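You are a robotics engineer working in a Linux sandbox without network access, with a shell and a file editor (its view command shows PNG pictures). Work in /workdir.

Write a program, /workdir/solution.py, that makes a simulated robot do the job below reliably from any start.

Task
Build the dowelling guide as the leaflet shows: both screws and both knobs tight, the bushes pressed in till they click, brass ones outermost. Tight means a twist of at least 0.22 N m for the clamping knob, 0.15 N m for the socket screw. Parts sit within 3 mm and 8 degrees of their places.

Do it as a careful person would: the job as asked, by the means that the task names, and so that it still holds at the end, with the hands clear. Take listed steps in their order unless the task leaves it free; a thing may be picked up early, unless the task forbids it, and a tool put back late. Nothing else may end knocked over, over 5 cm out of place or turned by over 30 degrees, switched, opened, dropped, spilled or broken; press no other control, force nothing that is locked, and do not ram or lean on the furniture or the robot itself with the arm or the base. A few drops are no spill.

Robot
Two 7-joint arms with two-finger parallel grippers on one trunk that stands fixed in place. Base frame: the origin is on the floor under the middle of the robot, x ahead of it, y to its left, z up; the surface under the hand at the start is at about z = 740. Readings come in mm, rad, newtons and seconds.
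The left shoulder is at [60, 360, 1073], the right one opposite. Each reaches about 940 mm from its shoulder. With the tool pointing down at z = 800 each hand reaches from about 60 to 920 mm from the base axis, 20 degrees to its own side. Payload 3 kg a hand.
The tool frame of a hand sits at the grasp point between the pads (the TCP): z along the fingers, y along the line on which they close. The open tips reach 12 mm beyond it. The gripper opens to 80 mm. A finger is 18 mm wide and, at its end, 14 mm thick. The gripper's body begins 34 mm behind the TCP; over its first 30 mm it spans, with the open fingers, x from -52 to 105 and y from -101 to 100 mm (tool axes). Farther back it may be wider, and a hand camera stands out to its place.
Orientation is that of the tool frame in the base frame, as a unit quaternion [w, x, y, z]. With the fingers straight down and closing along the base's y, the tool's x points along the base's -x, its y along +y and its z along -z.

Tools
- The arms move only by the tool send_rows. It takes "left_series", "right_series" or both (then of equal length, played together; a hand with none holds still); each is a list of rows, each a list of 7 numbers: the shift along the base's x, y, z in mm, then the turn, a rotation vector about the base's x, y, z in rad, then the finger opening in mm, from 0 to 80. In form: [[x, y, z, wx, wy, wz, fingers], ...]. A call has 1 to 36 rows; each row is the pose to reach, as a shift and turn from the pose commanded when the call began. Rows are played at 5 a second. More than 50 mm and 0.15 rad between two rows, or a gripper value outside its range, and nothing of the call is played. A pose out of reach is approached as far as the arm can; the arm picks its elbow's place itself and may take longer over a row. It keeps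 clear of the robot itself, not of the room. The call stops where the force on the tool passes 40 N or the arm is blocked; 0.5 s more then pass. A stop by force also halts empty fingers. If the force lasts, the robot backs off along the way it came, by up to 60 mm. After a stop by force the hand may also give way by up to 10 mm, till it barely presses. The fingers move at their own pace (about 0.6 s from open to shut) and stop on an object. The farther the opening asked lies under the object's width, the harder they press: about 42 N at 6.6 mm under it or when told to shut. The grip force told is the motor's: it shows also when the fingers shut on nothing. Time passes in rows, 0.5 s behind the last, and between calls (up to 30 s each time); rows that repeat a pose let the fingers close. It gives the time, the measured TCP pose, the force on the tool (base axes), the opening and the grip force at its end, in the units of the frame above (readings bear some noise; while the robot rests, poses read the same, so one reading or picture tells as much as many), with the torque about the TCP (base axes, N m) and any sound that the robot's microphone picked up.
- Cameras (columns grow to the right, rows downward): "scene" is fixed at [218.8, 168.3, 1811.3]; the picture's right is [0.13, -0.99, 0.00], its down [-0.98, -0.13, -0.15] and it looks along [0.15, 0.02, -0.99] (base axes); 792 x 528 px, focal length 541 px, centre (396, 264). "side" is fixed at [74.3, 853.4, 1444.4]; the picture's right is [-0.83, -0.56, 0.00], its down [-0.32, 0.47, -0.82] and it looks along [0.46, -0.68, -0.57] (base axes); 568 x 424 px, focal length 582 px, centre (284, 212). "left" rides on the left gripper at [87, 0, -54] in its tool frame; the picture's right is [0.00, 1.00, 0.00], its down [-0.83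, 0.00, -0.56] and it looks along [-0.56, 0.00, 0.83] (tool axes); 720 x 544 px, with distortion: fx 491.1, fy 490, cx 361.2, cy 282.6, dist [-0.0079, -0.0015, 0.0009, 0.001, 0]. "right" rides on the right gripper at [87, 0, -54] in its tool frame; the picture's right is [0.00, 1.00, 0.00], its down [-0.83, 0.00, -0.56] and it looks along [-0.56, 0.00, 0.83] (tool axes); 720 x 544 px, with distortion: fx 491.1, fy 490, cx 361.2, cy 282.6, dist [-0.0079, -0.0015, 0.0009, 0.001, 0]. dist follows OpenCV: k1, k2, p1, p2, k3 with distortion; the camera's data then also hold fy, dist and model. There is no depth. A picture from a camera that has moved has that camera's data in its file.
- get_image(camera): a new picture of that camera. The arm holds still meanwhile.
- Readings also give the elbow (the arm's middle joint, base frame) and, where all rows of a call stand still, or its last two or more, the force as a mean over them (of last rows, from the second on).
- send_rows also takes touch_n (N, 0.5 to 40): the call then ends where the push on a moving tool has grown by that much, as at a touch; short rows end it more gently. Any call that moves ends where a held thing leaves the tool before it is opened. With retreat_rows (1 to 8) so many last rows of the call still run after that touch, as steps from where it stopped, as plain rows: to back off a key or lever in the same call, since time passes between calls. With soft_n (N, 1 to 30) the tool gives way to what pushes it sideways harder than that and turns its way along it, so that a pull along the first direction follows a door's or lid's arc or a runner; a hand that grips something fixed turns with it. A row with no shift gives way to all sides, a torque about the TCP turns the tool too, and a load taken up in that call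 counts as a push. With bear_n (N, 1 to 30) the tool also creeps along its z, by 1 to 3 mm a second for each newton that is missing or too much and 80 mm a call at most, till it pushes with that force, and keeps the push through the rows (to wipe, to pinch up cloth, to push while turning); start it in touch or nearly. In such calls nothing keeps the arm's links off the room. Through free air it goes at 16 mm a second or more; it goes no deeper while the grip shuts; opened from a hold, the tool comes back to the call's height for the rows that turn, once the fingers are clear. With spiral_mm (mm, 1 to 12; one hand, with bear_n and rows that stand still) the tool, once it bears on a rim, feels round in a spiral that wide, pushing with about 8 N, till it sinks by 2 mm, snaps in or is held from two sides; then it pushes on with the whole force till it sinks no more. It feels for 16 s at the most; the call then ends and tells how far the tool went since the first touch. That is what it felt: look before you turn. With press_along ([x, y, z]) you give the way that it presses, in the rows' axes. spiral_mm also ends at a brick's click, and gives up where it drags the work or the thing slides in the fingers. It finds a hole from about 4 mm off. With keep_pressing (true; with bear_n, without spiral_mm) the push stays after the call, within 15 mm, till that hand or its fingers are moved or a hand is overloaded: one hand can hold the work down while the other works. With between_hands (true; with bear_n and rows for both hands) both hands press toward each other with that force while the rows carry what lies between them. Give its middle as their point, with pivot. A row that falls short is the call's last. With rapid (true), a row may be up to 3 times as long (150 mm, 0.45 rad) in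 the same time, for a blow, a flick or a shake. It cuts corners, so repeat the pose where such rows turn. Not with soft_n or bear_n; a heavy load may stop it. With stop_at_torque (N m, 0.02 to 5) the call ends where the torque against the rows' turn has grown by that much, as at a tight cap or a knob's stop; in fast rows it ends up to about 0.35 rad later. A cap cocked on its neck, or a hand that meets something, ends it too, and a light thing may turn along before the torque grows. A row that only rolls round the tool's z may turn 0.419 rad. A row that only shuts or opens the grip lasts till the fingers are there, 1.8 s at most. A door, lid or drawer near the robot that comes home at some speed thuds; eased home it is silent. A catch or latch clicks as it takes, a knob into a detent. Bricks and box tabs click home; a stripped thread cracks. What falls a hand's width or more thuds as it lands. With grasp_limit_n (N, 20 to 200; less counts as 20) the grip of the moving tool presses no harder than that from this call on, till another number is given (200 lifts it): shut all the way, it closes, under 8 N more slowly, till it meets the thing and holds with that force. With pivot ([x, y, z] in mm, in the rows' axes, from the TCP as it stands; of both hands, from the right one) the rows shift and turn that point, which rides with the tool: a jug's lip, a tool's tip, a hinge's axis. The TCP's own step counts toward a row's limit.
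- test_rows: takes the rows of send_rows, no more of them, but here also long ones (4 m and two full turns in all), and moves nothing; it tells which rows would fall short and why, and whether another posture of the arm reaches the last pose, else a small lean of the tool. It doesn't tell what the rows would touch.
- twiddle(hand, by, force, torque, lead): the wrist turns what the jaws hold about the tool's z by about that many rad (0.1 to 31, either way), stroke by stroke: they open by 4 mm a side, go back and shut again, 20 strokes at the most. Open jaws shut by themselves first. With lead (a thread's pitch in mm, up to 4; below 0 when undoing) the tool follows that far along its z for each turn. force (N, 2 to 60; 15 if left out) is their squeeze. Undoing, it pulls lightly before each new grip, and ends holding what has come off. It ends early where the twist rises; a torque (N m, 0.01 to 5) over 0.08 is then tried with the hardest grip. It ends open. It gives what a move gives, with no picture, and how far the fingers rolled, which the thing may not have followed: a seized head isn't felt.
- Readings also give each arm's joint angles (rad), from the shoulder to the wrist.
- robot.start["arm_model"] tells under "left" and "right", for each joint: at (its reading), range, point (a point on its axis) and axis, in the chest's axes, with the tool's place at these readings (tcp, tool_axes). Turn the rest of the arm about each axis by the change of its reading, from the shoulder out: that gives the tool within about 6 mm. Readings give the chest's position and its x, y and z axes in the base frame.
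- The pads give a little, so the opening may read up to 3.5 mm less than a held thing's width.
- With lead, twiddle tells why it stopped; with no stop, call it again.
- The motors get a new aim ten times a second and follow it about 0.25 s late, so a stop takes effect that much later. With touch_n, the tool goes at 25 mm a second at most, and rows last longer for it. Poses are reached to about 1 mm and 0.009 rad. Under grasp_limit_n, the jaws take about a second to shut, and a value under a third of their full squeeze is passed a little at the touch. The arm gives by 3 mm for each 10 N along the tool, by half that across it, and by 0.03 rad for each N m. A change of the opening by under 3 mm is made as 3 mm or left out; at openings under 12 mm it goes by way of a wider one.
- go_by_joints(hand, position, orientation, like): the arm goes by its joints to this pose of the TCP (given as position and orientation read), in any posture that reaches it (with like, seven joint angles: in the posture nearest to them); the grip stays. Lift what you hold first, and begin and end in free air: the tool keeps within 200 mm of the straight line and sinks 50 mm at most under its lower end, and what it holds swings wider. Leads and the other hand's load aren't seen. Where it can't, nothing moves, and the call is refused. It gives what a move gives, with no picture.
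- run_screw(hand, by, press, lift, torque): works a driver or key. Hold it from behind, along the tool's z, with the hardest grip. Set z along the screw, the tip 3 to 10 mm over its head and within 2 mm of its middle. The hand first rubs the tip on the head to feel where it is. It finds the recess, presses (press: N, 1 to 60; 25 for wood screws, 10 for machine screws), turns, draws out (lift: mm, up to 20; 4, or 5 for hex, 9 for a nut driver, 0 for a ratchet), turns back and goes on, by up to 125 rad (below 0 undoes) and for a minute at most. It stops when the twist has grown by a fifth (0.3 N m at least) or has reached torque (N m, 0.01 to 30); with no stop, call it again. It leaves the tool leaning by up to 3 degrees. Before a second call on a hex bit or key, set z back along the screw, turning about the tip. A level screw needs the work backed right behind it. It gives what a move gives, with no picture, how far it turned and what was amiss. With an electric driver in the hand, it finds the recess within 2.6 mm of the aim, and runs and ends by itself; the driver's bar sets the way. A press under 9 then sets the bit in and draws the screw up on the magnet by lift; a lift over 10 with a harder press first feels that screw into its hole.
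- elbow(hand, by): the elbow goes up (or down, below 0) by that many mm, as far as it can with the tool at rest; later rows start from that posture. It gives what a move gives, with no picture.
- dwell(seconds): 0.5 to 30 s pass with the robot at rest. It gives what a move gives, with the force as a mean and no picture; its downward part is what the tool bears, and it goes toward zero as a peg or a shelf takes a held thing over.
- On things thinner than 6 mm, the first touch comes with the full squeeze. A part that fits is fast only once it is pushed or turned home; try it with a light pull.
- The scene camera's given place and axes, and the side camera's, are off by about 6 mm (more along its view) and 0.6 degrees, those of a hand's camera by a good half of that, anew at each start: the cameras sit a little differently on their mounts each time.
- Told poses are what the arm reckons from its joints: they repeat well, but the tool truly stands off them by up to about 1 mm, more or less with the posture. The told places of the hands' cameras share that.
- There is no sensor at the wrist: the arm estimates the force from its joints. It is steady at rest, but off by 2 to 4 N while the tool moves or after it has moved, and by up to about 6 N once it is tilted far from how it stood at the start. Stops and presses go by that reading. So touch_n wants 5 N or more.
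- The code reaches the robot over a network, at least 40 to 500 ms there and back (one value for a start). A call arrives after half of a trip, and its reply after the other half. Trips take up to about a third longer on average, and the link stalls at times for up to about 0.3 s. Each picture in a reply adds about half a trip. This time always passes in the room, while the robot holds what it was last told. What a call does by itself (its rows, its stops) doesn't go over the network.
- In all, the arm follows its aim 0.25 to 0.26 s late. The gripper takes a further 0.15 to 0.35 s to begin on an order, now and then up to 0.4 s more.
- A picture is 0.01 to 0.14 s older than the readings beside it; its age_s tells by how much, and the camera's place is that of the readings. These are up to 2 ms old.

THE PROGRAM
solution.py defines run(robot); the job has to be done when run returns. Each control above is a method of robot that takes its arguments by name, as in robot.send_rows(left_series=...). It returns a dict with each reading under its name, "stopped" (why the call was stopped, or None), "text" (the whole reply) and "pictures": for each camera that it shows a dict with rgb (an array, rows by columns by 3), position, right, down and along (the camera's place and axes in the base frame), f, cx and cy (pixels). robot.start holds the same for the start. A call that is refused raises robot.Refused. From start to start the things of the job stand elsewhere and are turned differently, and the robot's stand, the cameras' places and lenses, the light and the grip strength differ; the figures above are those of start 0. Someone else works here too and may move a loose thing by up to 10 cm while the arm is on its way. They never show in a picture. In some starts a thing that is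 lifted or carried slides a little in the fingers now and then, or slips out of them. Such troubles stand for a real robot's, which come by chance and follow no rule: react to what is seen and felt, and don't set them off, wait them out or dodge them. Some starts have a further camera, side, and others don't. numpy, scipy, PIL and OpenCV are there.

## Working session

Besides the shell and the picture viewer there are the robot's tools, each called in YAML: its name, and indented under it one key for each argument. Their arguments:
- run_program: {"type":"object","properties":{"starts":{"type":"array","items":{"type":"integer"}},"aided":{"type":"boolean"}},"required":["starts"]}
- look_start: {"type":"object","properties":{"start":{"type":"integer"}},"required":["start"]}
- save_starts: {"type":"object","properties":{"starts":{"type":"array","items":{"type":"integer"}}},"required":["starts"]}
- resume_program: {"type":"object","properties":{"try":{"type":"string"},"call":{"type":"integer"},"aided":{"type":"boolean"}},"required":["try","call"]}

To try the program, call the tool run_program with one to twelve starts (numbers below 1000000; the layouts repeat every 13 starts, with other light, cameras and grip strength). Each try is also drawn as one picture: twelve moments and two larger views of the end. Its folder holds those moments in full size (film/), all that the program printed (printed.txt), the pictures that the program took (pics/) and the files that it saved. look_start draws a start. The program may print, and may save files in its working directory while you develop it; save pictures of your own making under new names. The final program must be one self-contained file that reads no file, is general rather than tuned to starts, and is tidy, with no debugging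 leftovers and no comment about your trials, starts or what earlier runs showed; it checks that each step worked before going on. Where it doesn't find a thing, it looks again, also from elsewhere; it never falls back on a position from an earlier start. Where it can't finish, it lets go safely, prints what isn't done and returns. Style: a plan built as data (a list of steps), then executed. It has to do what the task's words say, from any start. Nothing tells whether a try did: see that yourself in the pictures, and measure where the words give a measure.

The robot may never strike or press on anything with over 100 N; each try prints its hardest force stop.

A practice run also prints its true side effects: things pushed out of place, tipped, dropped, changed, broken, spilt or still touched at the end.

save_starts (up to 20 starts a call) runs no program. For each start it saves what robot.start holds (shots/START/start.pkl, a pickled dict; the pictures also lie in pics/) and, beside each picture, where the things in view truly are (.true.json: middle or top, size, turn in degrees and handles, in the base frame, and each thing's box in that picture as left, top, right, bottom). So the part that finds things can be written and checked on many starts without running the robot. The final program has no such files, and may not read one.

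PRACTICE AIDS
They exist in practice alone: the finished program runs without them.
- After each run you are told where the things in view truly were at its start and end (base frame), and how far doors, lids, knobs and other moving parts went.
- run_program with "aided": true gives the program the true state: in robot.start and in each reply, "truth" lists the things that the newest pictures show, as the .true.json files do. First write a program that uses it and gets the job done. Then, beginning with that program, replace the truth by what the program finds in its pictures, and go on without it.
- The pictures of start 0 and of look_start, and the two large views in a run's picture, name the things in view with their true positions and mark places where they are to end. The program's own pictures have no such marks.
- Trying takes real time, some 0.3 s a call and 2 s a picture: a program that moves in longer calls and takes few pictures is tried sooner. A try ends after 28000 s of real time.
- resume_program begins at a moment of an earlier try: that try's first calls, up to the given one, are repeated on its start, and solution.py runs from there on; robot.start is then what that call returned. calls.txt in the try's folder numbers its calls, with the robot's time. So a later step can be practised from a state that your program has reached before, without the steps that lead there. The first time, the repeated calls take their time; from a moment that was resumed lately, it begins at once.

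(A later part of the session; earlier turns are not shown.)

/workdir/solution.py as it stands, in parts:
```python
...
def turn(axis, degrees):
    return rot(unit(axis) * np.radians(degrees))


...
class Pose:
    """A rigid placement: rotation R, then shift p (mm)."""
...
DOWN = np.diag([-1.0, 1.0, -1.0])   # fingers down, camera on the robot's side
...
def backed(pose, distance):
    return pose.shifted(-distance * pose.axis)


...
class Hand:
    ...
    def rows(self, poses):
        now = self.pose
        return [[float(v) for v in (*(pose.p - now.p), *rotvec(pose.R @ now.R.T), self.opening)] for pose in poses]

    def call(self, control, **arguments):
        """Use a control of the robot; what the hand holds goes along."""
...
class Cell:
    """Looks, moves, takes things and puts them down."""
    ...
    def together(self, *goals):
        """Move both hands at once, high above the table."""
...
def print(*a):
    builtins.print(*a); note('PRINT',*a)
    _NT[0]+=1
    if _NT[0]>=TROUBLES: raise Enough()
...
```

```bash
cd /workdir; cat src/j_cell.py
```

```text
# ---------------------------------------------------------------- the robot at its work place

CRUISE = TABLE + 112    # the fingers, and what they carry, travel above this level
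ACROSS_GRAIN = turn(Z, 40) @ X  # stereo needs its baseline slanted to the grain of the wood


@dataclass(frozen=True)
class Seat:
    """Where a part goes, in the frame of its anchor. It is guided over the last `entry` mm of its way down, and
    in once it is within `play` of the place. The hand may lean by `lean` degrees, and lets go `drop` mm early."""
    kind: Kind
    anchor: Kind
    place: tuple
    entry: float
    play: float = 3.0
    lean: float = 23.0
    drop: float = 0.0
    yaw: float = None

    def pose(self, world):
        return world.the(self.anchor).pose @ Pose(self.place, turn(Z, self.yaw or 0))

    def goals(self, world, rise=0.0):
        pose = self.pose(world).shifted((self.drop + rise) * Z)
        return [pose @ likeness for likeness in self.kind.likenesses()] if self.yaw is None else [pose]


def nearest_turn(poses, pose):
    return max(poses, key=lambda other: np.trace(other.R @ pose.R.T))


class Cell:
    """Looks, moves, takes things and puts them down."""

    def __init__(self, robot):
        readings = dict(robot.start)
        self.hands = [Hand(robot, readings, name) for name in ("left", "right")]
        self.world, self.centre, self.surveys = World(), None, 0
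        self.shunned = []   # closing directions of the grips that failed in this step

    def other(self, hand):
        return self.hands[hand is self.hands[0]]

    def relief(self, *without):
        return self.world.relief(*without, *(hand.load for hand in self.hands))

    # ------------------------------------------------------------ moving

    def together(self, *goals):
        """Move both hands at once, high above the table."""
        paths = [hand.between(hand.pose, goal, 45) for hand, goal in zip(self.hands, goals)]
        count = max(map(len, paths)) + 1
        for first in range(0, count, 36):
            rows = {hand.name + "_series": hand.rows((path + path[-1:] * count)[first:min(count, first + 36)])
                    for hand, path in zip(self.hands, paths)}
            if self.hands[0].call("send_rows", **rows)["stopped"]:
                raise Trouble("a hand met something on its way")

    def travel(self, hand, goal, opening=None, alone=True):
        """Up, across at a level that clears everything, and down to the goal."""
        other = self.other(hand)
        if alone and np.linalg.norm(other.pose.p - other.home.p) > 30:
            self.travel(other, other.home, alone=False)
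        relief, start = self.relief(), hand.pose
        outer = hand.width if opening is None else max(hand.width, opening)
        points = np.vstack([BODY_SKIN, finger_skin(0, round(outer))[::3]] + ([hand.grasp(hand.load.shape.sample)] if hand.load else []))
        for level in np.arange(CRUISE, CRUISE + 300, 8):
            ends = [Pose((*pose.p[:2], max(pose.p[2], level)), pose.R) for pose in (start, goal)]
            swept = np.array([pose(points) for pose in [ends[0]] + hand.between(*ends, 20)])
            if swept[..., 2].min() >= CRUISE and relief.gap(swept, 12).min() > 10:
                break
        else:
            raise Trouble(f"the {hand.name} hand has no free way")
        if ends[0].p[2] > start.p[2] + 1 and opening is not None:
            hand.go((ends[0], 25))
        if opening is not None:
            hand.opening = opening
        hand.go(*[(ends[0], 25)] * bool(ends[0].p[2] > hand.pose.p[2] + 2), (ends[1], 42),
                *[(goal, 12)] * bool(ends[1].p[2] > goal.p[2]))

    def park(self):
        for hand in sorted(self.hands, key=lambda hand: -hand.pose.p[2]):
            if np.linalg.norm(hand.pose.p - hand.home.p) > 30:
                self.travel(hand, hand.home, alone=False)

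    # ------------------------------------------------------------ looking

    def find_plate(self, views):
        """The rough pose of the blue plate, from views that all show it."""
        points = np.pad(Relief.ground_plan(2), ((0, 0), (0, 0), (0, 1)), constant_values=TABLE + 22)
        share = np.mean([view.sees(points) * BLUE.match(view.tints(points)) for view in views], axis=0) ** 2
        for clarity, cell, yaw in peaks(share, 1, 40, 208, 1):
            if clarity > 0.15:
                return Pose(points[cell] - 10 * Z, turn(Z, yaw))
        return None

    def calibrate(self):
        """Work out, from views of the blue plate, how each camera sits and how the two arms' readings differ."""
        for hand in self.hands:
            hand.opening = 20.0
        for x, y in ((0, 0), (0, 130), (0, -130), (90, 0), (-60, 0)):
            self.together(*(Pose((390 + x, y + 200 * hand.side, 1100), turn(Z, -35 * hand.side) @ turn(Y, 5) @ DOWN)
                            for hand in self.hands))
            firsts = [hand.look() for hand in self.hands]
            if rough := self.find_plate(firsts):
                break
        else:
            raise Trouble("the blue plate is not to be seen")
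        plates, slack = [], (20, 20, 0.1, 0.01, 0.01, 5)
        for hand, first in zip(self.hands, firsts):
            views = []
            for ahead, aside, distance, yaw, lean in ((0, 0, 230, 50, 5), (20, 0, 250, 0, 30), (-20, 130, 320, -20, 22),
                                                      (40, 0, 240, -90, 0), (40, 0, 250, -140, 25)):
                pose = viewpoint(rough.p + (ahead, aside * hand.side, 10), distance, yaw * hand.side, lean)
                self.together(*(pose if one is hand else one.home for one in self.hands))
                views.append(hand.look())
            plate = self.find_plate(views) or rough
            plate = fit(PLATE.shape, plate, views, slack, (28, 20, 14, 10, 6, 4, 3, 2), calibrate=True)
            first.remount(views[0].mount)
            plate = fit(PLATE.shape, plate, views + [first], slack, (8, 6, 4, 3, 2, 2, 2), calibrate=True)
            if min(agreement(PLATE.shape, plate, [view]) for view in views) < 0.5:
                raise Trouble(f"the {hand.name} camera's views of the plate do not agree")
            border = plate(lattice((-45, -35, 35), np.arange(-100, 101, 10), [0]).reshape(-1, 3))
            hand.mount = first.mount
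            hand.white = hand.white + np.median(np.vstack([view.tints(border[view.sees(border)]) for view in views]), axis=0)[:2]
            plates.append(plate.p)
        for hand, place in zip(self.hands, plates):
            hand.bias = hand.bias + np.mean(plates, axis=0) - place
        self.centre = np.mean(plates, axis=0) + 58 * X

    def photograph(self):
        """Pairs of views that cover the work place and the leaflets. Each time they are from elsewhere."""
        self.park()
        slant, shift = ((0, 0), (30, 25), (-30, -25), (-12, 40))[self.surveys % 4]
        self.surveys += 1
        pairs = []
        for hand in self.hands[::-1]:
            hand.opening = 20.0
            for target, *aim in (((10 + 110 * hand.side + shift, 0, 0), 350, slant, 18 - 4 * hand.side),
                                 ((300, 150, 100), 400, 0, -18), ((120 + shift, 190, 0), 350, slant, 14),
                                 ((-100 + shift, 190, 0), 350, slant, 22)):
                pose = viewpoint(self.centre + np.multiply(target, (1, hand.side, 1)), *aim)
                across = unit(np.cross((pose @ CAMERA).axis, ACROSS_GRAIN))
                pairs.append([])
                for step in (-25, 25):
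                    self.together(*(pose.shifted(step * across) if one is hand else one.home for one in self.hands))
                    pairs[-1].append(hand.look())
        return pairs

    def survey(self, *needed):
        """See where everything is: from above, then from close by where in doubt. Again if needed kinds are missing."""
        world = self.world
        for _ in range(3):
            survey = Survey(world, self.centre, self.photograph())
            doubts = survey.run()
            for kind in world.missing():
                for thing in [thing for thing in doubts if thing.kind is kind and world.vacant(kind, thing.pose)][:3]:
                    if kind in world.missing() and self.inspect(thing, SURE) and world.vacant(kind, thing.pose):
                        world.add(kind, thing.pose)
            survey.mark_clutter()
            self.centre = next((board.pose.p + 12 * Z for board in world.all(BOARD)), self.centre)
            missing = [kind.name for kind in world.missing() if kind in (BOARD, BASE, *needed)]
            if not missing:
                return
        raise Trouble("not to be found: " + ", ".join(missing))

    def refit(self, thing, views):
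        """Correct a thing's pose from new views. Tells whether they show it."""
        flat = min(thing.pose.tilt, 180 - thing.pose.tilt) < 0.5 or thing.seated
        slack = (3, 3, 0.01, 0.01, 0.01, 5) if flat else (1.5, 1.5, 0.2, 1, 1, 3)
        others, best = self.world.beside(thing), (0, None)
        for reaches in ((10, 6, 4, 3, 2), (30, 22, 15, 10, 6, 4, 3, 2)):
            if best[0] < SURE:
                pose = fit(thing.shape, thing.pose, views, slack, reaches, others)
                best = likeliest([best, (merit(thing.kind, pose, views, others), pose)])
        if best[0] > LIKELY:
            self.world.update(thing, best[1])
        return best[0] > LIKELY

    def refit_load(self, hand, view):
        """Correct where the load sits in the fingers."""
        thing, best = hand.load, (0, None)
        for slide in (0, 4, -3, 8):
            if best[0] < SURE:
                pose = fit(thing.shape, thing.pose.shifted(-slide * Z), [view], (0.25, 0.2, 1, 0.3, 2, 0.3),
                           (14, 10, 6, 4, 3, 3), axes=hand.pose.R)
                best = likeliest([best, (merit(thing.kind, pose, [view], ()), pose)])
        if best[0] < 0.7 * LIKELY:
            raise Trouble(f"the {thing.kind.name} does not sit in the fingers as it should")
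        thing.pose, hand.grasp = best[1], hand.pose.inv() @ best[1]

    def close_views(self, place):
        """Three views of a place from different sides."""
        hand = min(self.hands, key=lambda hand: np.linalg.norm(place - hand.shoulder) - 200 * bool(self.other(hand).load))
        relief, views = self.relief(), []
        for off in (100, 0, -100):
            poses = (viewpoint(place, distance, hand.mid_yaw(place) + off + more, 4)
                     for distance in (190, 230, 280, 340) for more in (0, 25, -25))
            pose = next((pose for pose in poses if has_room(relief, pose.R, pose.p, 0, 80, 10) and hand.effort(pose) < np.inf), None)
            if pose:
                self.travel(hand, pose, None if hand.load else 30)
                views.append(hand.look())
        return views

    def inspect(self, thing, least=LIKELY):
        """Work out a thing's pose anew from close views. Tells whether it is still about where it was."""
        kind, world = thing.kind, self.world
        place = thing.pose(104 * Z) if kind is KEY else thing.middle
        views, others = self.close_views(place), world.beside(thing)
        ground = world.relief(thing, *(other for other in others if other.kind.grips and not other.seated))
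        best = settle(kind, thing.pose, views, ground, others)
        for tilts in (kind.tilts, kind.all_tilts):
            if best[0] < SURE + 0.1:
                best = likeliest([best, search(kind, place, thing.pose.yaw, tilts, views, ground, others)])
        if best[0] > least:
            world.update(thing, best[1])
        return best[0] > least

    # ------------------------------------------------------------ taking

    def plan_pick(self, thing, seat):
        """The best grip on a thing: one that puts it in place, or lets the other hand take over, or sets it aside."""
        relief, goals, kind = self.relief(thing), seat.goals(self.world, -1.2), thing.kind
        takes = cache(lambda hand: straight_takes(relief, self.other(hand), kind, goals))

        def off_axis(R):
            return min(angle(R[:, 2], -Z), angle(R[:, 2], Z) if kind.flips else 180)

        routes = ((0, lambda R: off_axis(R) <= seat.lean, lambda hand, held, width: putting(relief, hand, goals, held, width, seat.lean).cost),
                  (30, lambda R: angle(R[:, 2], -Z) > 72 or kind.flips, lambda hand, held, width: passing(hand, held, width, takes(hand)).cost),
                  (70, lambda R: True, lambda hand, held, width: 0.1 * off_axis(held.R)))
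        best = Move(200)
        for toll, wanted, onward in routes:
            if toll < best.cost:
                move = picking(relief, self.hands, thing, wanted, onward, self.shunned, best.cost - toll)
                best = replace(move, cost=move.cost + toll) if move.tool else best
        return best

    def plan_drag(self, thing):
        """The best way to slide a thing to where it can be taken. Small loose parts in the way go along."""
        small = [other for other in self.world.beside(thing) if other.kind.tumbles and not other.seated]
        fixed, relief, options = self.relief(thing, *small), self.relief(thing), []
        for cost, hand, tool, shift in drags(fixed, relief, self.hands, thing):
            moved = Thing(thing.kind, thing.pose.shifted(shift))
            bumps = relief.gap(moved.pose(moved.shape.sample), 1) < fixed.gap(moved.pose(moved.shape.sample), 1) - 2
            grip = picking(fixed if bumps else relief, self.hands, moved, lambda R: True, lambda *_: 0, (), 60)
            options.append((cost + 15 * bumps + grip.cost - 0.3 * np.linalg.norm(shift) * (not grip.tool), hand, tool, shift))
        if not options:
            raise Trouble(f"the {thing.kind.name} lies where the fingers cannot get at it")
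        return min(options, key=lambda option: option[0])[1:]

    def drag(self, thing):
        hand, tool, shift = self.plan_drag(thing)
        self.travel(hand, backed(tool, 25), 0)
        hand.go((tool.shifted(8 * Z), 6))
        hand.feel(tool.shifted(-4 * Z), 6, 3)
        pressed = hand.pose.shifted(-2.5 * Z)
        hand.play([pressed] * 2 + hand.between(pressed, pressed.shifted(shift), 4) + [pressed.shifted(shift)], touch_n=25)
        hand.go((hand.pose.shifted(8 * Z), 4), (backed(hand.pose, 30).shifted(8 * Z), 10))
        self.survey(thing.kind)

    def close_on(self, hand, thing, move):
        """Shut the fingers, which stand about at the move's pose, and check what they find."""
        hand.fingers(0)
        if not move.width - 4.5 < hand.width < move.width + 1.5:
            found = hand.width
            hand.fingers(move.opening)
            raise Trouble(f"the fingers shut to {found:.1f} mm on the {thing.kind.name}")
        off = hand.pose.inv()(move.tool.p) * (1, 0, 1)
        hand.load, hand.grasp, hand.load_width = thing, Pose(off) @ move.held.inv(), hand.width

    def pick(self, seat):
        """Take one of the loose things that go to the seat. Tells the hand that holds it."""
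        if not self.world.loose(seat.kind):
            self.survey(seat.kind)
        place, inspected = seat.pose(self.world).p, []
        for _ in range(9):
            things = sorted(self.world.loose(seat.kind), key=lambda thing: np.linalg.norm(thing.middle - place))
            thing, move = next(((thing, move) for thing in things if (move := self.plan_pick(thing, seat)).tool), (things[0], Move()))
            if thing not in inspected and (thing.pose.tilt > 0.5 or not move.tool or self.shunned):
                inspected.append(thing)
                if not self.inspect(thing):
                    raise Trouble(f"the {seat.kind.name} is no longer where it was")
                continue
            if not move.tool:
                self.drag(thing)
                inspected.clear()
                continue
            hand, was = move.hand, thing.pose
            self.travel(hand, backed(move.tool, 42), move.opening)
            if not self.refit(thing, [hand.look()]):
                raise Trouble(f"the {seat.kind.name} is no longer where it was")
            move.tool = thing.pose @ was.inv() @ move.tool
            if np.linalg.norm(thing.middle - was(thing.shape.middle)) < 3:
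                break
        else:
            raise Trouble(f"the {seat.kind.name} does not keep still")
        self.shunned.append(move.tool.R[:, 1])
        hand.go((backed(move.tool, 30), 8))
        if hand.feel(move.tool):
            if np.linalg.norm(hand.pose.p - move.tool.p) > 3:
                raise Trouble(f"the fingers met something on their way to the {seat.kind.name}")
            hand.play([hand.pose.shifted(0.6 * Z)])
        self.close_on(hand, thing, move)
        hand.go((hand.pose.shifted(24 * Z), 6), (hand.pose.shifted(50 * Z), 13))
        self.refit_load(hand, hand.look())
        self.shunned.pop()
        return hand

    def hand_over(self, giver, take):
        """Pass the giver's load to the other hand."""
        thing, taker = giver.load, take.hand
        self.travel(giver, take.tool @ take.held.inv() @ giver.grasp.inv())
        self.refit_load(giver, giver.look())
        take.tool = thing.pose @ take.held
        self.travel(taker, backed(take.tool, 150), take.opening, alone=False)
        try:
            taker.go((backed(take.tool, 70), 25), (backed(take.tool, 28), 10))
            if taker.feel(take.tool) and np.linalg.norm(taker.pose.p - take.tool.p) > 2.5:
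                raise Trouble(f"the hands met in passing the {thing.kind.name}")
            self.close_on(taker, thing, take)
        except Trouble:
            taker.go((backed(taker.pose, 150), 15))
            raise
        giver.load = None
        giver.fingers(giver.width + 13)
        giver.go((backed(giver.pose, 30), 10), (backed(giver.pose, 150), 30))
        self.travel(giver, giver.home, alone=False)
        self.refit_load(taker, taker.look())

    def plan_put(self, hand, seat):
        return putting(self.relief(), hand, seat.goals(self.world, 1), hand.grasp.inv(), round(hand.load_width + 1), seat.lean + 7)

    def fetch(self, seat):
        """Get a part into a hand such that it can be put at the seat. Tells that hand."""
        for _ in range(6):
            hand = next((hand for hand in self.hands if hand.load), None) or self.pick(seat)
            if self.plan_put(hand, seat).tool:
                return hand
            takes = straight_takes(self.relief(), self.other(hand), seat.kind, seat.goals(self.world, -1.2))
            take = passing(hand, hand.grasp.inv(), round(hand.load_width + 1), takes)
            if take.tool:
                self.hand_over(hand, take)
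            else:
                self.set_aside(hand)
        raise Trouble(f"no grip on the {seat.kind.name} will put it in place")

    # ------------------------------------------------------------ putting

    def let_go(self, hand, opening):
        hand.load = None
        hand.fingers(opening)
        hand.go((hand.pose.shifted(15 * Z), 8), (hand.pose.shifted(45 * Z), 15))

    def set_aside(self, hand):
        """Lay the load down, in a way that it will stay, where the board has the most room."""
        thing, relief, board = hand.load, self.relief(), self.world.the(BOARD).pose
        kind, level = thing.kind, board.p[2] + 12
        room = cv2.distanceTransform((np.abs(relief.at(Relief.ground_plan()) - level) < 1).astype(np.uint8), cv2.DIST_L2, 3)
        places = board(lattice(np.arange(-140, 101, 15), np.arange(-210, 211, 15), [12]).reshape(-1, 3))
        places = sorted(places, key=lambda p: 0.03 * np.linalg.norm(p - thing.middle) - min(room[Relief.cells(p)], 55))
        straight = DOWN @ hand.grasp.R
        rests = [tilt for tilt in kind.tilts + (180,) * kind.flips if abs(tilt - Pose(R=straight).tilt) < 48] or [Pose(R=straight).tilt]
        rest = swing(straight[:, 2], turn(Z, heading(straight[:, 2])) @ turn(Y, rests[0]) @ Z) @ straight
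        for place in places[:150]:
            poses = [Pose(place - R @ kind.shape.middle, R) for R in (turn(Z, yaw) @ rest for yaw in range(0, 360, 15))]
            poses = [pose.shifted((level + 1 - pose(kind.shape.sample)[:, 2].min()) * Z) for pose in poses]
            poses = [pose for pose in poses if relief.gap(pose(kind.shape.sample), 10) > 0]
            move = putting(relief, hand, [pose.shifted(2 * Z) for pose in poses], hand.grasp.inv(), round(hand.load_width + 1), 48)
            if move.tool:
                self.travel(hand, move.tool.shifted(20 * Z))
                hand.feel(move.tool.shifted(-8 * Z))
                return self.let_go(hand, move.opening)
        raise Trouble(f"there is no room to lay the {kind.name} down")

    def aim_at(self, hand, seat, clearance):
        """Bring the load over the seat, by sight, to that height above its entry. Tells the move that seats it."""
        world, move = self.world, self.plan_put(hand, seat)
        if not move.tool:
            raise Trouble(f"the {seat.kind.name} has shifted in the fingers")
        self.travel(hand, move.tool.shifted(max(CRUISE - seat.pose(world).p[2], seat.entry + 25) * Z))
        for look in range(4):
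            view, before = hand.look(), move.tool
            self.refit_load(hand, view)
            for kind in dict.fromkeys((STAND if seat.anchor is STAND else BASE, seat.anchor)):
                if not self.refit(world.the(kind), [view]):
                    raise Trouble(f"the {kind.name} is no longer where it was")
            move.tool = nearest_turn(seat.goals(world), hand.load.pose) @ hand.grasp.inv()
            over = move.tool.shifted((seat.entry + clearance) * Z)
            hand.go(*[(Pose((*over.p[:2], hand.pose.p[2]), over.R), 10)] * (look == 0), (over, 10))
            if look and np.linalg.norm(move.tool.p - before.p) < 1.5:
                break
        return move

    def lower(self, hand, seat):
        """Let the load down into the seat, feeling round where it catches. Tells the opening that frees it."""
        for _ in range(3):
            move = self.aim_at(hand, seat, 5)
            level, spirals = move.tool.p[2], 0
            hand.feel(move.tool.shifted(-(0 if seat.drop else 2) * Z))
            while hand.pose.p[2] > level + seat.play and spirals < 2:
                before, spirals = hand.pose.p[2], spirals + 1
                hand.play([hand.pose] * 3, bear_n=10, spiral_mm=3, press_along=[0, 0, -1])
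                if hand.pose.p[2] > level + seat.play:
                    hand.feel(Pose((*hand.pose.p[:2], level - 1), hand.pose.R), force=12)
                if hand.pose.p[2] > before - 1:
                    break
            if hand.pose.p[2] <= level + seat.play:
                return move.opening
            hand.go((Pose((*hand.pose.p[:2], level + seat.entry + 12), hand.pose.R), 5))
        raise Trouble(f"the {seat.kind.name} does not go in")
```

```bash
cd /workdir; cat src/k_steps.py; cat scratch/dev.py scratch/mk.sh scratch/tr.sh
```

```text
# ---------------------------------------------------------------- the steps of the job

def misfit(thing, seat, world):
    """How far a thing is from sitting in the seat, as a share of what is allowed."""
    goal = nearest_turn([pose.shifted(-seat.drop * Z) for pose in seat.goals(world)], thing.pose)
    off = thing.middle - goal(thing.shape.middle)
    turned = abs(wrap(thing.pose.yaw - goal.yaw)) if seat.kind in (BAR, PLATE, SPACER) else 0
    tipped = np.radians(angle(thing.pose.axis, goal.axis)) * thing.shape.radius
    return max(np.hypot(*off[:2]) / 1.8, abs(off[2]) / seat.play, tipped / (3.5 if seat.kind is KEY else 1.8), turned / 5)


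def occupant(cell, seat):
    """The thing that is in the seat, or nearest to it."""
    place = seat.pose(cell.world)(seat.kind.shape.middle)
    return min(cell.world.all(seat.kind), key=lambda thing: np.linalg.norm(thing.middle - place))


def confirm(cell, hand, thing, seat):
    """See that a thing just let go sits in the seat."""
    world, view = cell.world, hand.look()
    cell.refit(world.the(STAND if seat.anchor is STAND else BASE), [view])
    thing.pose = nearest_turn([pose.shifted(-seat.drop * Z) for pose in seat.goals(world)], thing.pose)
    if not (cell.refit(thing, [view]) and misfit(thing, seat, world) < 0.75):
        if not (cell.inspect(thing) and misfit(thing, seat, world) < 1):
            raise Trouble(f"the {seat.kind.name} does not sit in its place")
    if seat.kind is not KEY:
        thing.seated = True
        if thing.pose.tilt > 90:
            thing.pose = thing.pose @ Pose(2 * thing.shape.middle, turn(Y, 180))
        middle = seat.pose(world)(thing.shape.middle)
        thing.pose = Pose((*thing.middle[:2], middle[2] - thing.shape.middle[2]), turn(Z, thing.pose.yaw))


def mount(cell, seat):
    """Fetch a part and set it in its seat."""
    hand = cell.fetch(seat)
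    thing = hand.load
    cell.let_go(hand, cell.lower(hand, seat))
    confirm(cell, hand, thing, seat)


def drive(cell, seat):
    """Run a screw down with the hex key till it is tight."""
    screw = occupant(cell, seat)
    for _ in range(5):
        head = cell.world.the(BAR).pose.inv()(screw.pose(32 * Z))
        socket = Seat(KEY, BAR, (*seat.place[:2], head[2]), 0, lean=3)
        hand = cell.fetch(socket)
        cell.aim_at(hand, socket, 6)
        reply = hand.call("run_screw", hand=hand.name, by=45, press=10, lift=5, torque=SCREW_TORQUE)
        hand.go((hand.pose.shifted(25 * Z), 6))
        view = hand.look()
        cell.refit(cell.world.the(BASE), [view])
        cell.refit(cell.world.the(BAR), [view])
        foot = seat.pose(cell.world)
        screw.pose = fit(SCREW.shape, foot.shifted(-3 * Z), [view], (0.02, 0.02, 5, 0.01, 0.01, 0.01), (12, 8, 5, 3, 2),
                         cell.world.beside(screw))
        if "twist has grown" in reply["text"] and screw.pose.p[2] < foot.p[2] - 4.5:
            return
    raise Trouble("the screw does not go tight")


def put_key_back(cell):
    mount(cell, cell.key_seat)


def tighten(cell, seat):
    """Spin a knob down its stud, stroke by stroke, then turn it tight while pressing the base to the board."""
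    knob = occupant(cell, seat)
    hand = min(cell.hands, key=lambda hand: np.linalg.norm(knob.middle - hand.shoulder))
    cell.travel(hand, Pose(knob.pose.p + 65 * Z, upright(hand.mid_yaw(knob.middle) + 118)), 50)
    view = hand.look()
    if not (cell.refit(cell.world.the(BASE), [view]) and cell.refit(knob, [view])):
        raise Trouble("the knob is no longer where it was")
    first = hand.mid_yaw(knob.middle) + 118
    first += wrap(knob.pose.yaw - first, 60)
    place = np.r_[seat.pose(cell.world).p[:2], knob.pose.p[2] + 25.5]
    hand.go((Pose(place + 28 * Z, upright(first)), 8))
    if hand.feel(Pose(place, upright(first))):
        raise Trouble("the fingers met something on their way to the knob")

    def roll(start, end, sink, count, **options):
        return hand.play([Pose(place - sink * t * Z, upright(start + t * (end - start)))
                          for t in np.minimum(np.arange(1, count + 2) / count, 1)], **options)

    def grip():
        hand.fingers(0)
        if not 34 < hand.width < 42:
            hand.fingers(50)
            raise Trouble("the fingers missed the knob")

    for _ in range(12):
        grip()
        stop = roll(first, first - 240, PITCH * 2 / 3, 11, stop_at_torque=0.2)
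        turned = first - hand.yaw(hand.pose)
        place = place - PITCH * turned / 360 * Z
        knob.pose = Pose(knob.pose.p - PITCH * turned / 360 * Z, turn(Z, hand.yaw(hand.pose)))
        hand.fingers(50)
        if stop:
            break
        roll(first - 240, first, 0, 11)
    else:
        raise Trouble("the knob does not go down its stud")
    last = hand.yaw(hand.pose)
    if turned > 150:
        roll(last, last + 120, 0, 6)
    grip()
    hand.play([hand.pose.shifted(-3.5 * Z)] * 2)
    twists = []
    while len(twists) < 25 and not (len(twists) >= 2 and min(twists[-2:]) > KNOB_TORQUE - 0.08 and np.mean(twists[-2:]) > KNOB_TORQUE):
        hand.play([hand.pose.turned(turn(Z, -4))] * 3)
        twists.append(hand.twist)
    knob.pose = Pose(knob.pose.p, turn(Z, hand.yaw(hand.pose)))
    hand.play([hand.pose.turned(turn(Z, 1)).shifted(3 * Z)] * 2)
    cell.let_go(hand, 50)
    view = hand.look()
    cell.refit(cell.world.the(BASE), [view])
    foot = cell.world.the(BASE).pose((*seat.place[:2], 60))
    knob.pose = fit(KNOB.shape, Pose(foot + Z, knob.pose.R), [view], (0.02, 0.02, 5, 0.01, 0.01, 10), (12, 8, 5, 3, 2))
    if len(twists) >= 25 or knob.pose.p[2] > foot[2] + 1.5:
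        raise Trouble("the knob does not go tight")


def press_in(cell, seat):
    """Set a bush in its hole and press it home, first in the grip, then with the finger tips."""
    hand = cell.fetch(seat)
    bush, heard = hand.load, hand.clicks
    opening = cell.lower(hand, seat)
    if hand.clicks == heard:
        hand.play(hand.between(hand.pose, hand.pose.shifted(-16 * Z), 2), touch_n=28)
    cell.let_go(hand, opening)
    for step in (2, 5, 8):
        if hand.clicks == heard:
            top = seat.pose(cell.world)((0, 0, 20 + TIP))
            tool = putting(cell.relief(bush), hand, [Pose(top, upright(yaw)) for yaw in range(0, 360, 15)], Pose(), 0, 1).tool
            cell.travel(hand, tool.shifted(12 * Z), 0)
            hand.feel(tool.shifted(-3 * Z))
            hand.play(hand.between(hand.pose, hand.pose.shifted(-24 * Z), step))
            hand.go((tool.shifted(45 * Z), 10))
    confirm(cell, hand, bush, replace(seat, play=1.2))
    if hand.clicks == heard:
        print(f"The {seat.kind.name} sits flush, but no click was heard.")


def look_round(cell):
    """Set up the cameras and find the things."""
    if cell.centre is None:
        cell.calibrate()
    cell.survey(STAND, KEY)
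    key = cell.world.the(STAND).pose.inv() @ cell.world.the(KEY).pose
    cell.key_seat = Seat(KEY, STAND, (0, 65, 2), 20, lean=3, yaw=key.yaw)


def recover(cell):
    """Free the hands and see anew where everything is."""
    for hand in cell.hands:
        if hand.load and hand.load.kind is KEY:
            put_key_back(cell)
        elif hand.load:
            cell.set_aside(hand)
    cell.survey()


# ---------------------------------------------------------------- the plan

PITCH, SCREW_TORQUE, KNOB_TORQUE = 1.25, 0.45, 0.42    # mm a turn; N m, with a margin over the 0.15 and 0.22 asked

SCREW_SEATS = [Seat(SCREW, BAR, (0, y, 0), 18) for y in (46, -46)]
KNOB_SEATS = [Seat(KNOB, BASE, (-20, y, 67.5), 4.5, play=2.5) for y in (86, -86)]

PLAN = [
    ("find the base and the parts", look_round),
    ("lay the stop bar in the recess", mount, Seat(BAR, BASE, (28, 0, 23), 3, play=1.6)),
    *[("set a socket screw in the bar", mount, seat) for seat in SCREW_SEATS],
    *[("tighten a socket screw", drive, seat) for seat in SCREW_SEATS],
    ("put the hex key back in its stand", put_key_back),
    *[("put a spacer on its stud", mount, Seat(SPACER, BASE, (-20, y, 26), 46)) for y in (86, -86)],
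    ("put the guide plate on the studs", mount, Seat(PLATE, BASE, (-20, 0, 48), 14)),
    *[("put a washer on its stud", mount, Seat(WASHER, BASE, (-20, y, 58), 11, drop=3)) for y in (86, -86)],
    *[step for seat in KNOB_SEATS for step in (("set a knob on its stud", mount, seat), ("tighten a knob", tighten, seat))],
    *[(f"press a {kind.name} in", press_in, Seat(kind, PLATE, (0, y, 0), 10, play=4))
      for kind, y in ((BRASS, 54), (STEEL, 18), (STEEL, -18), (BRASS, -54))],
    ("take the hands away", Cell.park),
]


def attempt(cell, title, action, *arguments):
    """Carry out one step, and again from a fresh look if it goes wrong. Tells whether it is done."""
    cell.shunned = []
    for again in range(5):
        try:
            if again and action is not look_round:
                recover(cell)
            action(cell, *arguments)
            return True
        except Trouble as trouble:
            print(f"{title}: {trouble}")
    return False


def run(robot):
    cell = Cell(robot)
    for done, step in enumerate(PLAN):
        if not attempt(cell, *step):
            print("Not done: " + "; ".join(title for title, *_ in PLAN[done:]))
            return
    print("The dowelling guide is built.")


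# ---- development helpers
import pickle, time, traceback, builtins
np.set_printoptions(suppress=True, linewidth=200, precision=1)
cv2.setNumThreads(1)
_F=open('trace.txt','w')
def note(*a):
    builtins.print(*a,file=_F); _F.flush()
class Enough(BaseException): pass
TROUBLES=3; LIMIT=2400; _NT=[0]
def print(*a):
    builtins.print(*a); note('PRINT',*a)
    _NT[0]+=1
    if _NT[0]>=TROUBLES: raise Enough()
NAMES={'work board':'board','base':'guide base','stand':'stand','washer rest':'rest','guide plate':'blue','stop bar':'stop bar','hex key':'hex key','knob':'knob','socket screw':'socket screw','washer':'wide washer','brass bush':'brass','steel bush':'steel','spacer':'spacer'}
class Spy:
    def __init__(s, robot):
        s.t0=time.time(); s.r=robot; s.start=robot.start; s.Refused=robot.Refused; s.st=dict(robot.start); s.truth=robot.start.get('truth'); s.n=0; s.cell=None; s.tag=''; s.pics=open('log.pkl','wb'); s.np=0
    def __getattr__(s,name):
        f=getattr(s.r,name)
        def g(**kw):
            if time.time()-s.t0>LIMIT: raise Enough()
            r=f(**kw); s.n+=1
            if r.get('truth') is not None: s.truth=r['truth']
            if name=='get_image':
                pic=dict(r['pictures'][kw['camera']]); pic['png']=cv2.imencode('.jpg',pic.pop('rgb'),[1,97,cv2.IMWRITE_JPEG_SAMPLING_FACTOR,cv2.IMWRITE_JPEG_SAMPLING_FACTOR_444])[1]
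                h=s.cell.hands[kw['camera']=='right']
                fr=[x.name for x in traceback.extract_stack()[-3:-2]]
                pickle.dump(dict(n=s.n,tag=fr[0],cam=kw['camera'],pic=pic,truth=r.get('truth'),cal=(h.mount,h.bias,h.white),world=dump(s.cell),st={k:v for k,v in s.st.items() if k not in('pictures','text','truth','arm_model')}),s.pics); s.pics.flush()
                note(f'   #{s.n} pic {s.np} {kw["camera"]} {fr[0]}'); s.np+=1
                return r
            extra=[l[:260] for l in r['text'].split('\n') if not l.startswith(('t:','left_','right_','chest','stops so far','left joints','right joints'))]
            s.st.update(r)
            hs=[kw['hand']] if 'hand' in kw else [h for h in('left','right') if h+'_series' in kw] or ['left','right']
            o={k:(round(v,2) if isinstance(v,float) else v) for k,v in kw.items() if not k.endswith('_series') and k!='hand'}
            for h in hs[:1]:
                note(f"   #{s.n} {r['t']} {name[:4]} {h[0]} {len(kw.get(h+'_series',[]))} {o or ''} p{r[h+'_position']} F{r[h+'_force']} T{r[h+'_torque'][2]} w{r[h+'_grip_width']}",extra or '')
            return r
        return g
    def err(s,th):
        c=[t for t in s.truth or [] if NAMES[th.kind.name] in t['name']]
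        if not c: return ''
        t=min(c,key=lambda t:np.linalg.norm(t['centre']-th.middle)); return f"err{th.middle-t['centre']} yaw {t['yaw']} tilt {t['tilt']}"
def dump(cell):
    return [(t.kind.name,t.pose.p,t.pose.R,t.seated,[h.name for h in cell.hands if h.load is t]) for t in cell.world.things]
def say(th): return f"{th.kind.name} {th.middle} yaw {th.pose.yaw:.1f} tilt {th.pose.tilt:.1f} {SPY.err(th)}"
_merit=merit; MERITS=[]
def merit(*a):
    m=_merit(*a); MERITS.append(round(float(m),2)); return m
def _wrap(name,tell):
    f=getattr(Cell,name)
    def g(self,*a,**k):
        t=time.process_time(); n=len(MERITS); pre=a[0].middle if a and isinstance(a[0],Thing) else None
        try: r=f(self,*a,**k)
        except Trouble: note(name,'RAISED',MERITS[n:][-6:]); raise
        note(name,tell(self,r,*a),'' if pre is None else f'moved {a[0].middle-pre}',MERITS[n:][-6:] or '',f'cpu {time.process_time()-t:.1f}'); return r
    setattr(Cell,name,g)
def _mv(m): return f"cost {m.cost:.1f} {m.hand.name} p{m.tool.p} lean {180-m.tool.tilt:.0f} yaw {m.hand.yaw(m.tool):.0f} held{m.held.p} psi {180-m.held.tilt:.0f} w {m.width} o {m.opening}" if m.tool else 'NONE'
_wrap('refit',lambda c,r,th,*a:f'{r} {say(th)}')
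_wrap('inspect',lambda c,r,th,*a:f'{r} {say(th)}')
_wrap('refit_load',lambda c,r,h,v:f'{say(h.load)} grasp {h.grasp(h.load.shape.middle)} rot {angle(h.grasp.axis,-Z):.1f}')
_wrap('plan_pick',lambda c,r,*a:_mv(r))
_wrap('plan_put',lambda c,r,*a:_mv(r))
_wrap('hand_over',lambda c,r,g,t:_mv(t))
_wrap('set_aside',lambda c,r,*a:'')
_wrap('calibrate',lambda c,r:[(h.mount[:3],np.degrees(h.mount[3:]),h.bias,h.white.round(2).tolist()) for h in c.hands])
_wrap('survey',lambda c,r,*a:'\n      '.join(['']+[say(t) for t in c.world.things]))
def save_state(cell,done):
    pickle.dump(dict(done=done,n=SPY.n,world=dump(cell),clutter=cell.world.clutter[::1].astype(np.float16),centre=cell.centre,surveys=cell.surveys,key=getattr(cell,'key_seat',None) and cell.key_seat.yaw,
        hands=[(h.mount,h.bias,h.white,h.opening,h.load_width,None if h.load is None else (h.grasp.p,h.grasp.R)) for h in cell.hands]),open(f'state{done}.pkl','wb'))
def load_state(cell,path):
    S=pickle.load(open(path,'rb')); KN={k.name:k for k in KINDS}
    cell.world.clutter=S['clutter'].astype(np.float32); cell.centre=S['centre']; cell.surveys=S['surveys']; cell.key_seat=Seat(KEY,STAND,(0,65,2),20,lean=3,yaw=S['key'])
    for h,(h.mount,h.bias,h.white,h.opening,h.load_width,g) in zip(cell.hands,S['hands']): h.grasp=g and Pose(*g)
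    for n,p,R,seated,held in S['world']:
        cell.world.things.append(Thing(KN[n],Pose(p,R),seated))
        for h in cell.hands:
            if h.name in held: h.load=cell.world.things[-1]
    SPY.n=S['n']; return S['done']
RESUME=None; UNTIL=99
_attempt=attempt; _run=run
def run(robot):
    global SPY,attempt
    T0=time.time(); SPY=Spy(robot); first=0
    if RESUME:
        SPY.start=dict(robot.start); SPY.start.update(robot.dwell(seconds=0.5)); SPY.start.setdefault('arm_model',{'left':{'point':[[60,360,0]]},'right':{'point':[[60,-360,0]]}}); SPY.st.update(SPY.start)
    init=Cell.__init__
    def init2(self,r):
        nonlocal first
        init(self,r); SPY.cell=self
        if RESUME: first=load_state(self,RESUME); SPY.n+=1
    Cell.__init__=init2; count=[0]
    def attempt(cell,title,*a):
        k=count[0]; count[0]+=1
        if k<first or k>=UNTIL: return True
        note(f'STEP {k} {title} call {SPY.n} t {SPY.st["t"]} real {time.time()-T0:.0f}')
        if k: save_state(cell,k)
        r=_attempt(cell,title,*a)
        if k+1==UNTIL: save_state(cell,k+1)
        return r
    try: _run(SPY)
    except Enough: note('ENOUGH')
    except Exception: builtins.print(traceback.format_exc()[-1500:]); note(traceback.format_exc())
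    builtins.print(f'last step {count[0]-1 if count[0]<len(PLAN) else min(UNTIL,len(PLAN))} calls {SPY.n} sim {SPY.st["t"]} real {time.time()-T0:.0f} cpu {time.process_time():.0f}')
#!/bin/bash
# usage: mk.sh ['python line']   (development build)
cd /workdir; cat src/*.py scratch/dev.py > solution.py; echo -e "$1" >> solution.py; python3 -m py_compile solution.py
#!/bin/bash
# usage: tr.sh run from to [width]   (trace between two call numbers, condensed)
awk -v a=$2 -v b=$3 '/^   #/{n=substr($1,2)+0} n>=a && n<=b' /workdir/runs/$1*/trace.txt | sed -E "s/\[\"stopped in row ([0-9]+) \([a-z]+ hand\): the force on the tool changed by as much.*/TOUCH row \1/; s/ moved \[0\. 0\. 0\.\]//; s/ +cpu 0\.[0-9]$//; s/\{'touch_n': ([0-9]+)\}/t\1/; s/ send / /; s/socket screw/screw/" | cut -c1-${4:-200}
```

View /workdir/start0/pics/000_scene.png

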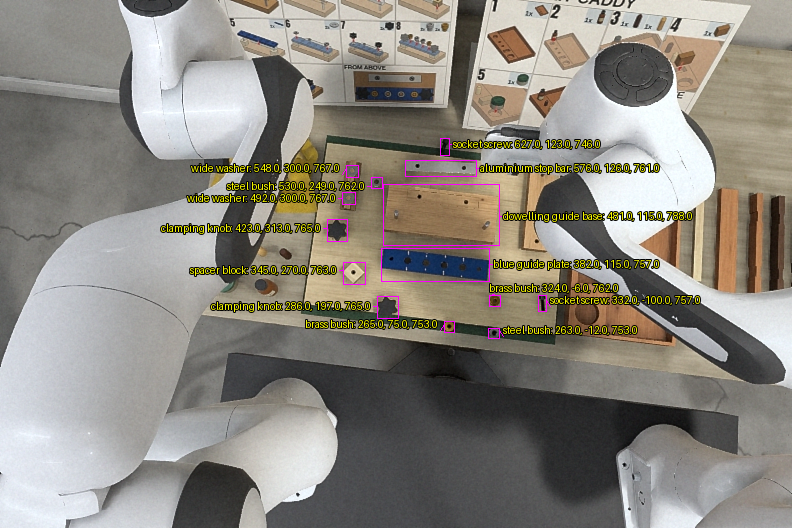

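```bash
cd /workdir; cat src/*.py > solution.py; cat >> solution.py <<'EOF'

def run(robot):
    import time
    np.set_printoptions(suppress=True, linewidth=200, precision=1)
    cell = Cell(robot)
    L,R = cell.hands
    def show(r):
        print({k:v for k,v in r.items() if k not in ('pictures','truth') and not k.startswith(('left_','right_','chest'))}, list(r))
    def joints(h): return np.degrees(h.readings[h.name+'_joint angles'])
    cell.together(Pose((440,470,1040),DOWN),Pose((440,-470,1040),DOWN))
    print(joints(L),joints(R))
    for h in (L,R):
      for goal in (Pose((300,200*h.side,800),DOWN), Pose((280,250*h.side,780),turn(Y,-45)@DOWN), Pose((1200,200,800),DOWN)):
        t=time.time()
        r=robot.test_rows(**{h.name+'_series':h.rows([Pose((*goal.p[:2],900),DOWN),backed(goal,50),goal])})
        print(time.time()-t); show(r)
    r=L.call('go_by_joints',hand='left',position=[440,470,1040],orientation=[0,0,1,0],like=[0,-0.4,0,2.6,0,0.95,-0.3]); print(r['text']); print(joints(L))
    r=R.call('go_by_joints',hand='right',position=[440,-470,1040],orientation=[0,0,1,0],like=[0,-0.4,0,2.6,0,0.95,0.3]); print(r['text']); print(joints(R))
    print(robot.start['arm_model'])
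EOF
```

```text
(no output)
```

run_program:
  starts: [0]
  aided: true

```text
start 0: the program ran to its end; ended at 6 s after 9 calls; force stops 0; side effects: none; picture: runs/024_start0/film.png
truly, at the start (base frame, mm): dowelling guide base middle [481.0, 115.0, 788.0], turned -90.0 degrees; aluminium stop bar middle [576.0, 126.0, 761.0], turned -86.0 degrees; blue guide plate middle [382.0, 115.0, 757.0], turned -90.0 degrees; spacer block middle [345.0, 270.0, 763.0], turned -128.0 degrees; wide washer middle [492.0, 300.0, 767.0], turned -90.0 degrees; spacer block middle [620.0, -22.0, 754.0], turned 90.0 degrees; wide washer middle [548.0, 300.0, 767.0], turned -90.0 degrees; clamping knob middle [423.0, 313.0, 765.0], turned 9.0 degrees; socket screw middle [627.0, 123.0, 746.0], turned 168.0 degrees; clamping knob middle [286.0, 197.0, 765.0], turned -164.0 degrees; socket screw middle [332.0, -100.0, 757.0], turned -105.0 degrees; brass bush middle [265.0, 75.0, 753.0], turned -3.0 degrees; steel bush middle [263.0, -12.0, 753.0], turned 12.0 degrees; steel bush middle [530.0, 249.0, 762.0], turned 71.0 degrees; brass bush middle [324.0, -6.0, 762.0], turned -56.0 degrees; t-handle hex key middle [582.0, -75.0, 810.0], turned -90.0 degrees
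truly, at the end (base frame, mm): dowelling guide base middle [481.0, 115.0, 788.0], turned -90.0 degrees; aluminium stop bar middle [576.0, 126.0, 761.0], turned -86.0 degrees; blue guide plate middle [382.0, 115.0, 757.0], turned -90.0 degrees; spacer block middle [345.0, 270.0, 763.0], turned -128.0 degrees; wide washer middle [492.0, 300.0, 767.0], turned -90.0 degrees; spacer block middle [620.0, -22.0, 754.0], turned 90.0 degrees; wide washer middle [548.0, 300.0, 767.0], turned -90.0 degrees; clamping knob middle [423.0, 313.0, 765.0], turned 9.0 degrees; socket screw middle [627.0, 123.0, 746.0], turned 168.0 degrees; clamping knob middle [286.0, 197.0, 765.0], turned -164.0 degrees; socket screw middle [332.0, -100.0, 757.0], turned -105.0 degrees; brass bush middle [265.0, 75.0, 753.0], turned -3.0 degrees; steel bush middle [263.0, -12.0, 753.0], turned 12.0 degrees; steel bush middle [530.0, 249.0, 762.0], turned 71.0 degrees; brass bush middle [324.0, -6.0, 762.0], turned -56.0 degrees; pale filler stick middle [366.0, 457.0, 765.0], turned 90.0 degrees
.592, -0.236, 0.997, -0.093]
right_elbow: [-10.1, -408.8, 1388.1]
chest position: [-0.1, 0.1, 1072.9]
chest axes: [[1.0, 0.0, 0.0], [0.0, 1.0, 0.0], [0.0, 0.0, 1.0]]
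[ -8.5 -24.8  -7.4 148.8  -3.8  55.9 -13.1]
t: 5.9
left_position: [440.1, 470.3, 1039.8]
left_orientation: [0.0, 0.0, 1.0, 0.0]
left_force: [-0.5, 0.0, -2.1]
left_torque: [-0.09, 0.04, -0.16]
left_grip_width: 80.0
left_finger_force: 0.1
left_joint angles: [-0.15, -0.433, -0.129, 2.597, -0.065, 0.976, -0.229]
left_elbow: [1.0, 362.1, 1394.1]
right_position: [439.9, -470.1, 1039.7]
right_orientation: [0.0, 0.0, 1.0, 0.0]
right_force: [-0.4, 0.6, 0.3]
right_torque: [-0.02, -0.16, -0.09]
right_grip_width: 80.0
right_finger_force: 0.0
right_joint angles: [0.138, -0.464, -0.407, 2.594, -0.213, 0.991, -0.112]
right_elbow: [-9.0, -403.1, 1389.1]
chest position: [-0.1, 0.3, 1072.9]
chest axes: [[1.0, 0.0, 0.0], [0.0, 1.0, -0.0002], [0.0, 0.0002, 1.0]]
[  7.9 -26.6 -23.3 148.6 -12.2  56.8  -6.4]
{'left': {'at': [-0.17104, -0.26721, 0.02129, 2.35654, 0.00611, 1.05208, -0.15324], 'range': [[-2.86234, 2.86234], [-1.72788, 1.72788], [-2.86234, 2.86234], [0.10472, 3.03687], [-2.86234, 2.86234], [-0.57596, 3.12414], [-3.64774, 2.07694]], 'point': [[60.0, 360.0, 0.0], [60.0, 360.0, 0.0], [-22.2, 345.8, 304.8], [56.5, 357.6, 326.6], [426.6, 414.4, 207.9], [426.6, 414.4, 207.9], [513.5, 427.9, 100.9]], 'axis': [[0.0, 0.0, -1.0], [-0.1702, 0.9854, 0.0], [0.2601, 0.0449, -0.9645], [-0.15, 0.9887, 0.0056], [-0.8582, -0.133, 0.4957], [-0.153, 0.9882, 0.0003], [0.0001, -0.0003, 1.0]], 'slides': [False, False, False, False, False, False, False], 'tcp': [513.5, 428.0, 0.9], 'tool_axes': [[-1.0, -0.0003, 0.0001], [-0.0003, 1.0, 0.0003], [-0.0001, 0.0003, -1.0]]}, 'right': {'at': [0.60336, 0.01082, 0.08343, 2.06699, -0.00122, 1.0643, 0.68766], 'range': [[-2.86234, 2.86234], [-1.72788, 1.72788], [-2.86234, 2.86234], [0.10472, 3.03687], [-2.86234, 2.86234], [-0.57596, 3.12414], [-3.64774, 2.07694]],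 'point': [[60.0, -360.0, 0.0], [60.0, -360.0, 0.0], [62.8, -358.1, 316.0], [126.6, -305.8, 315.1], [417.1, -67.4, 200.8], [417.1, -67.4, 200.8], [485.1, -11.6, 93.8]], 'axis': [[0.0, 0.0, 1.0], [-0.5674, 0.8234, 0.0], [0.0088, 0.0061, 0.9999], [-0.6341, 0.7732, 0.0009], [0.6758, 0.5547, -0.4854], [-0.6346, 0.7729, -0.0002], [-0.0002, -0.0004, -1.0]], 'slides': [False, False, False, False, False, False, False], 'tcp': [485.1, -11.6, -6.2], 'tool_axes': [[-1.0, 0.0002, 0.0002], [0.0002, 1.0, -0.0004], [-0.0002, -0.0004, -1.0]]}}
```

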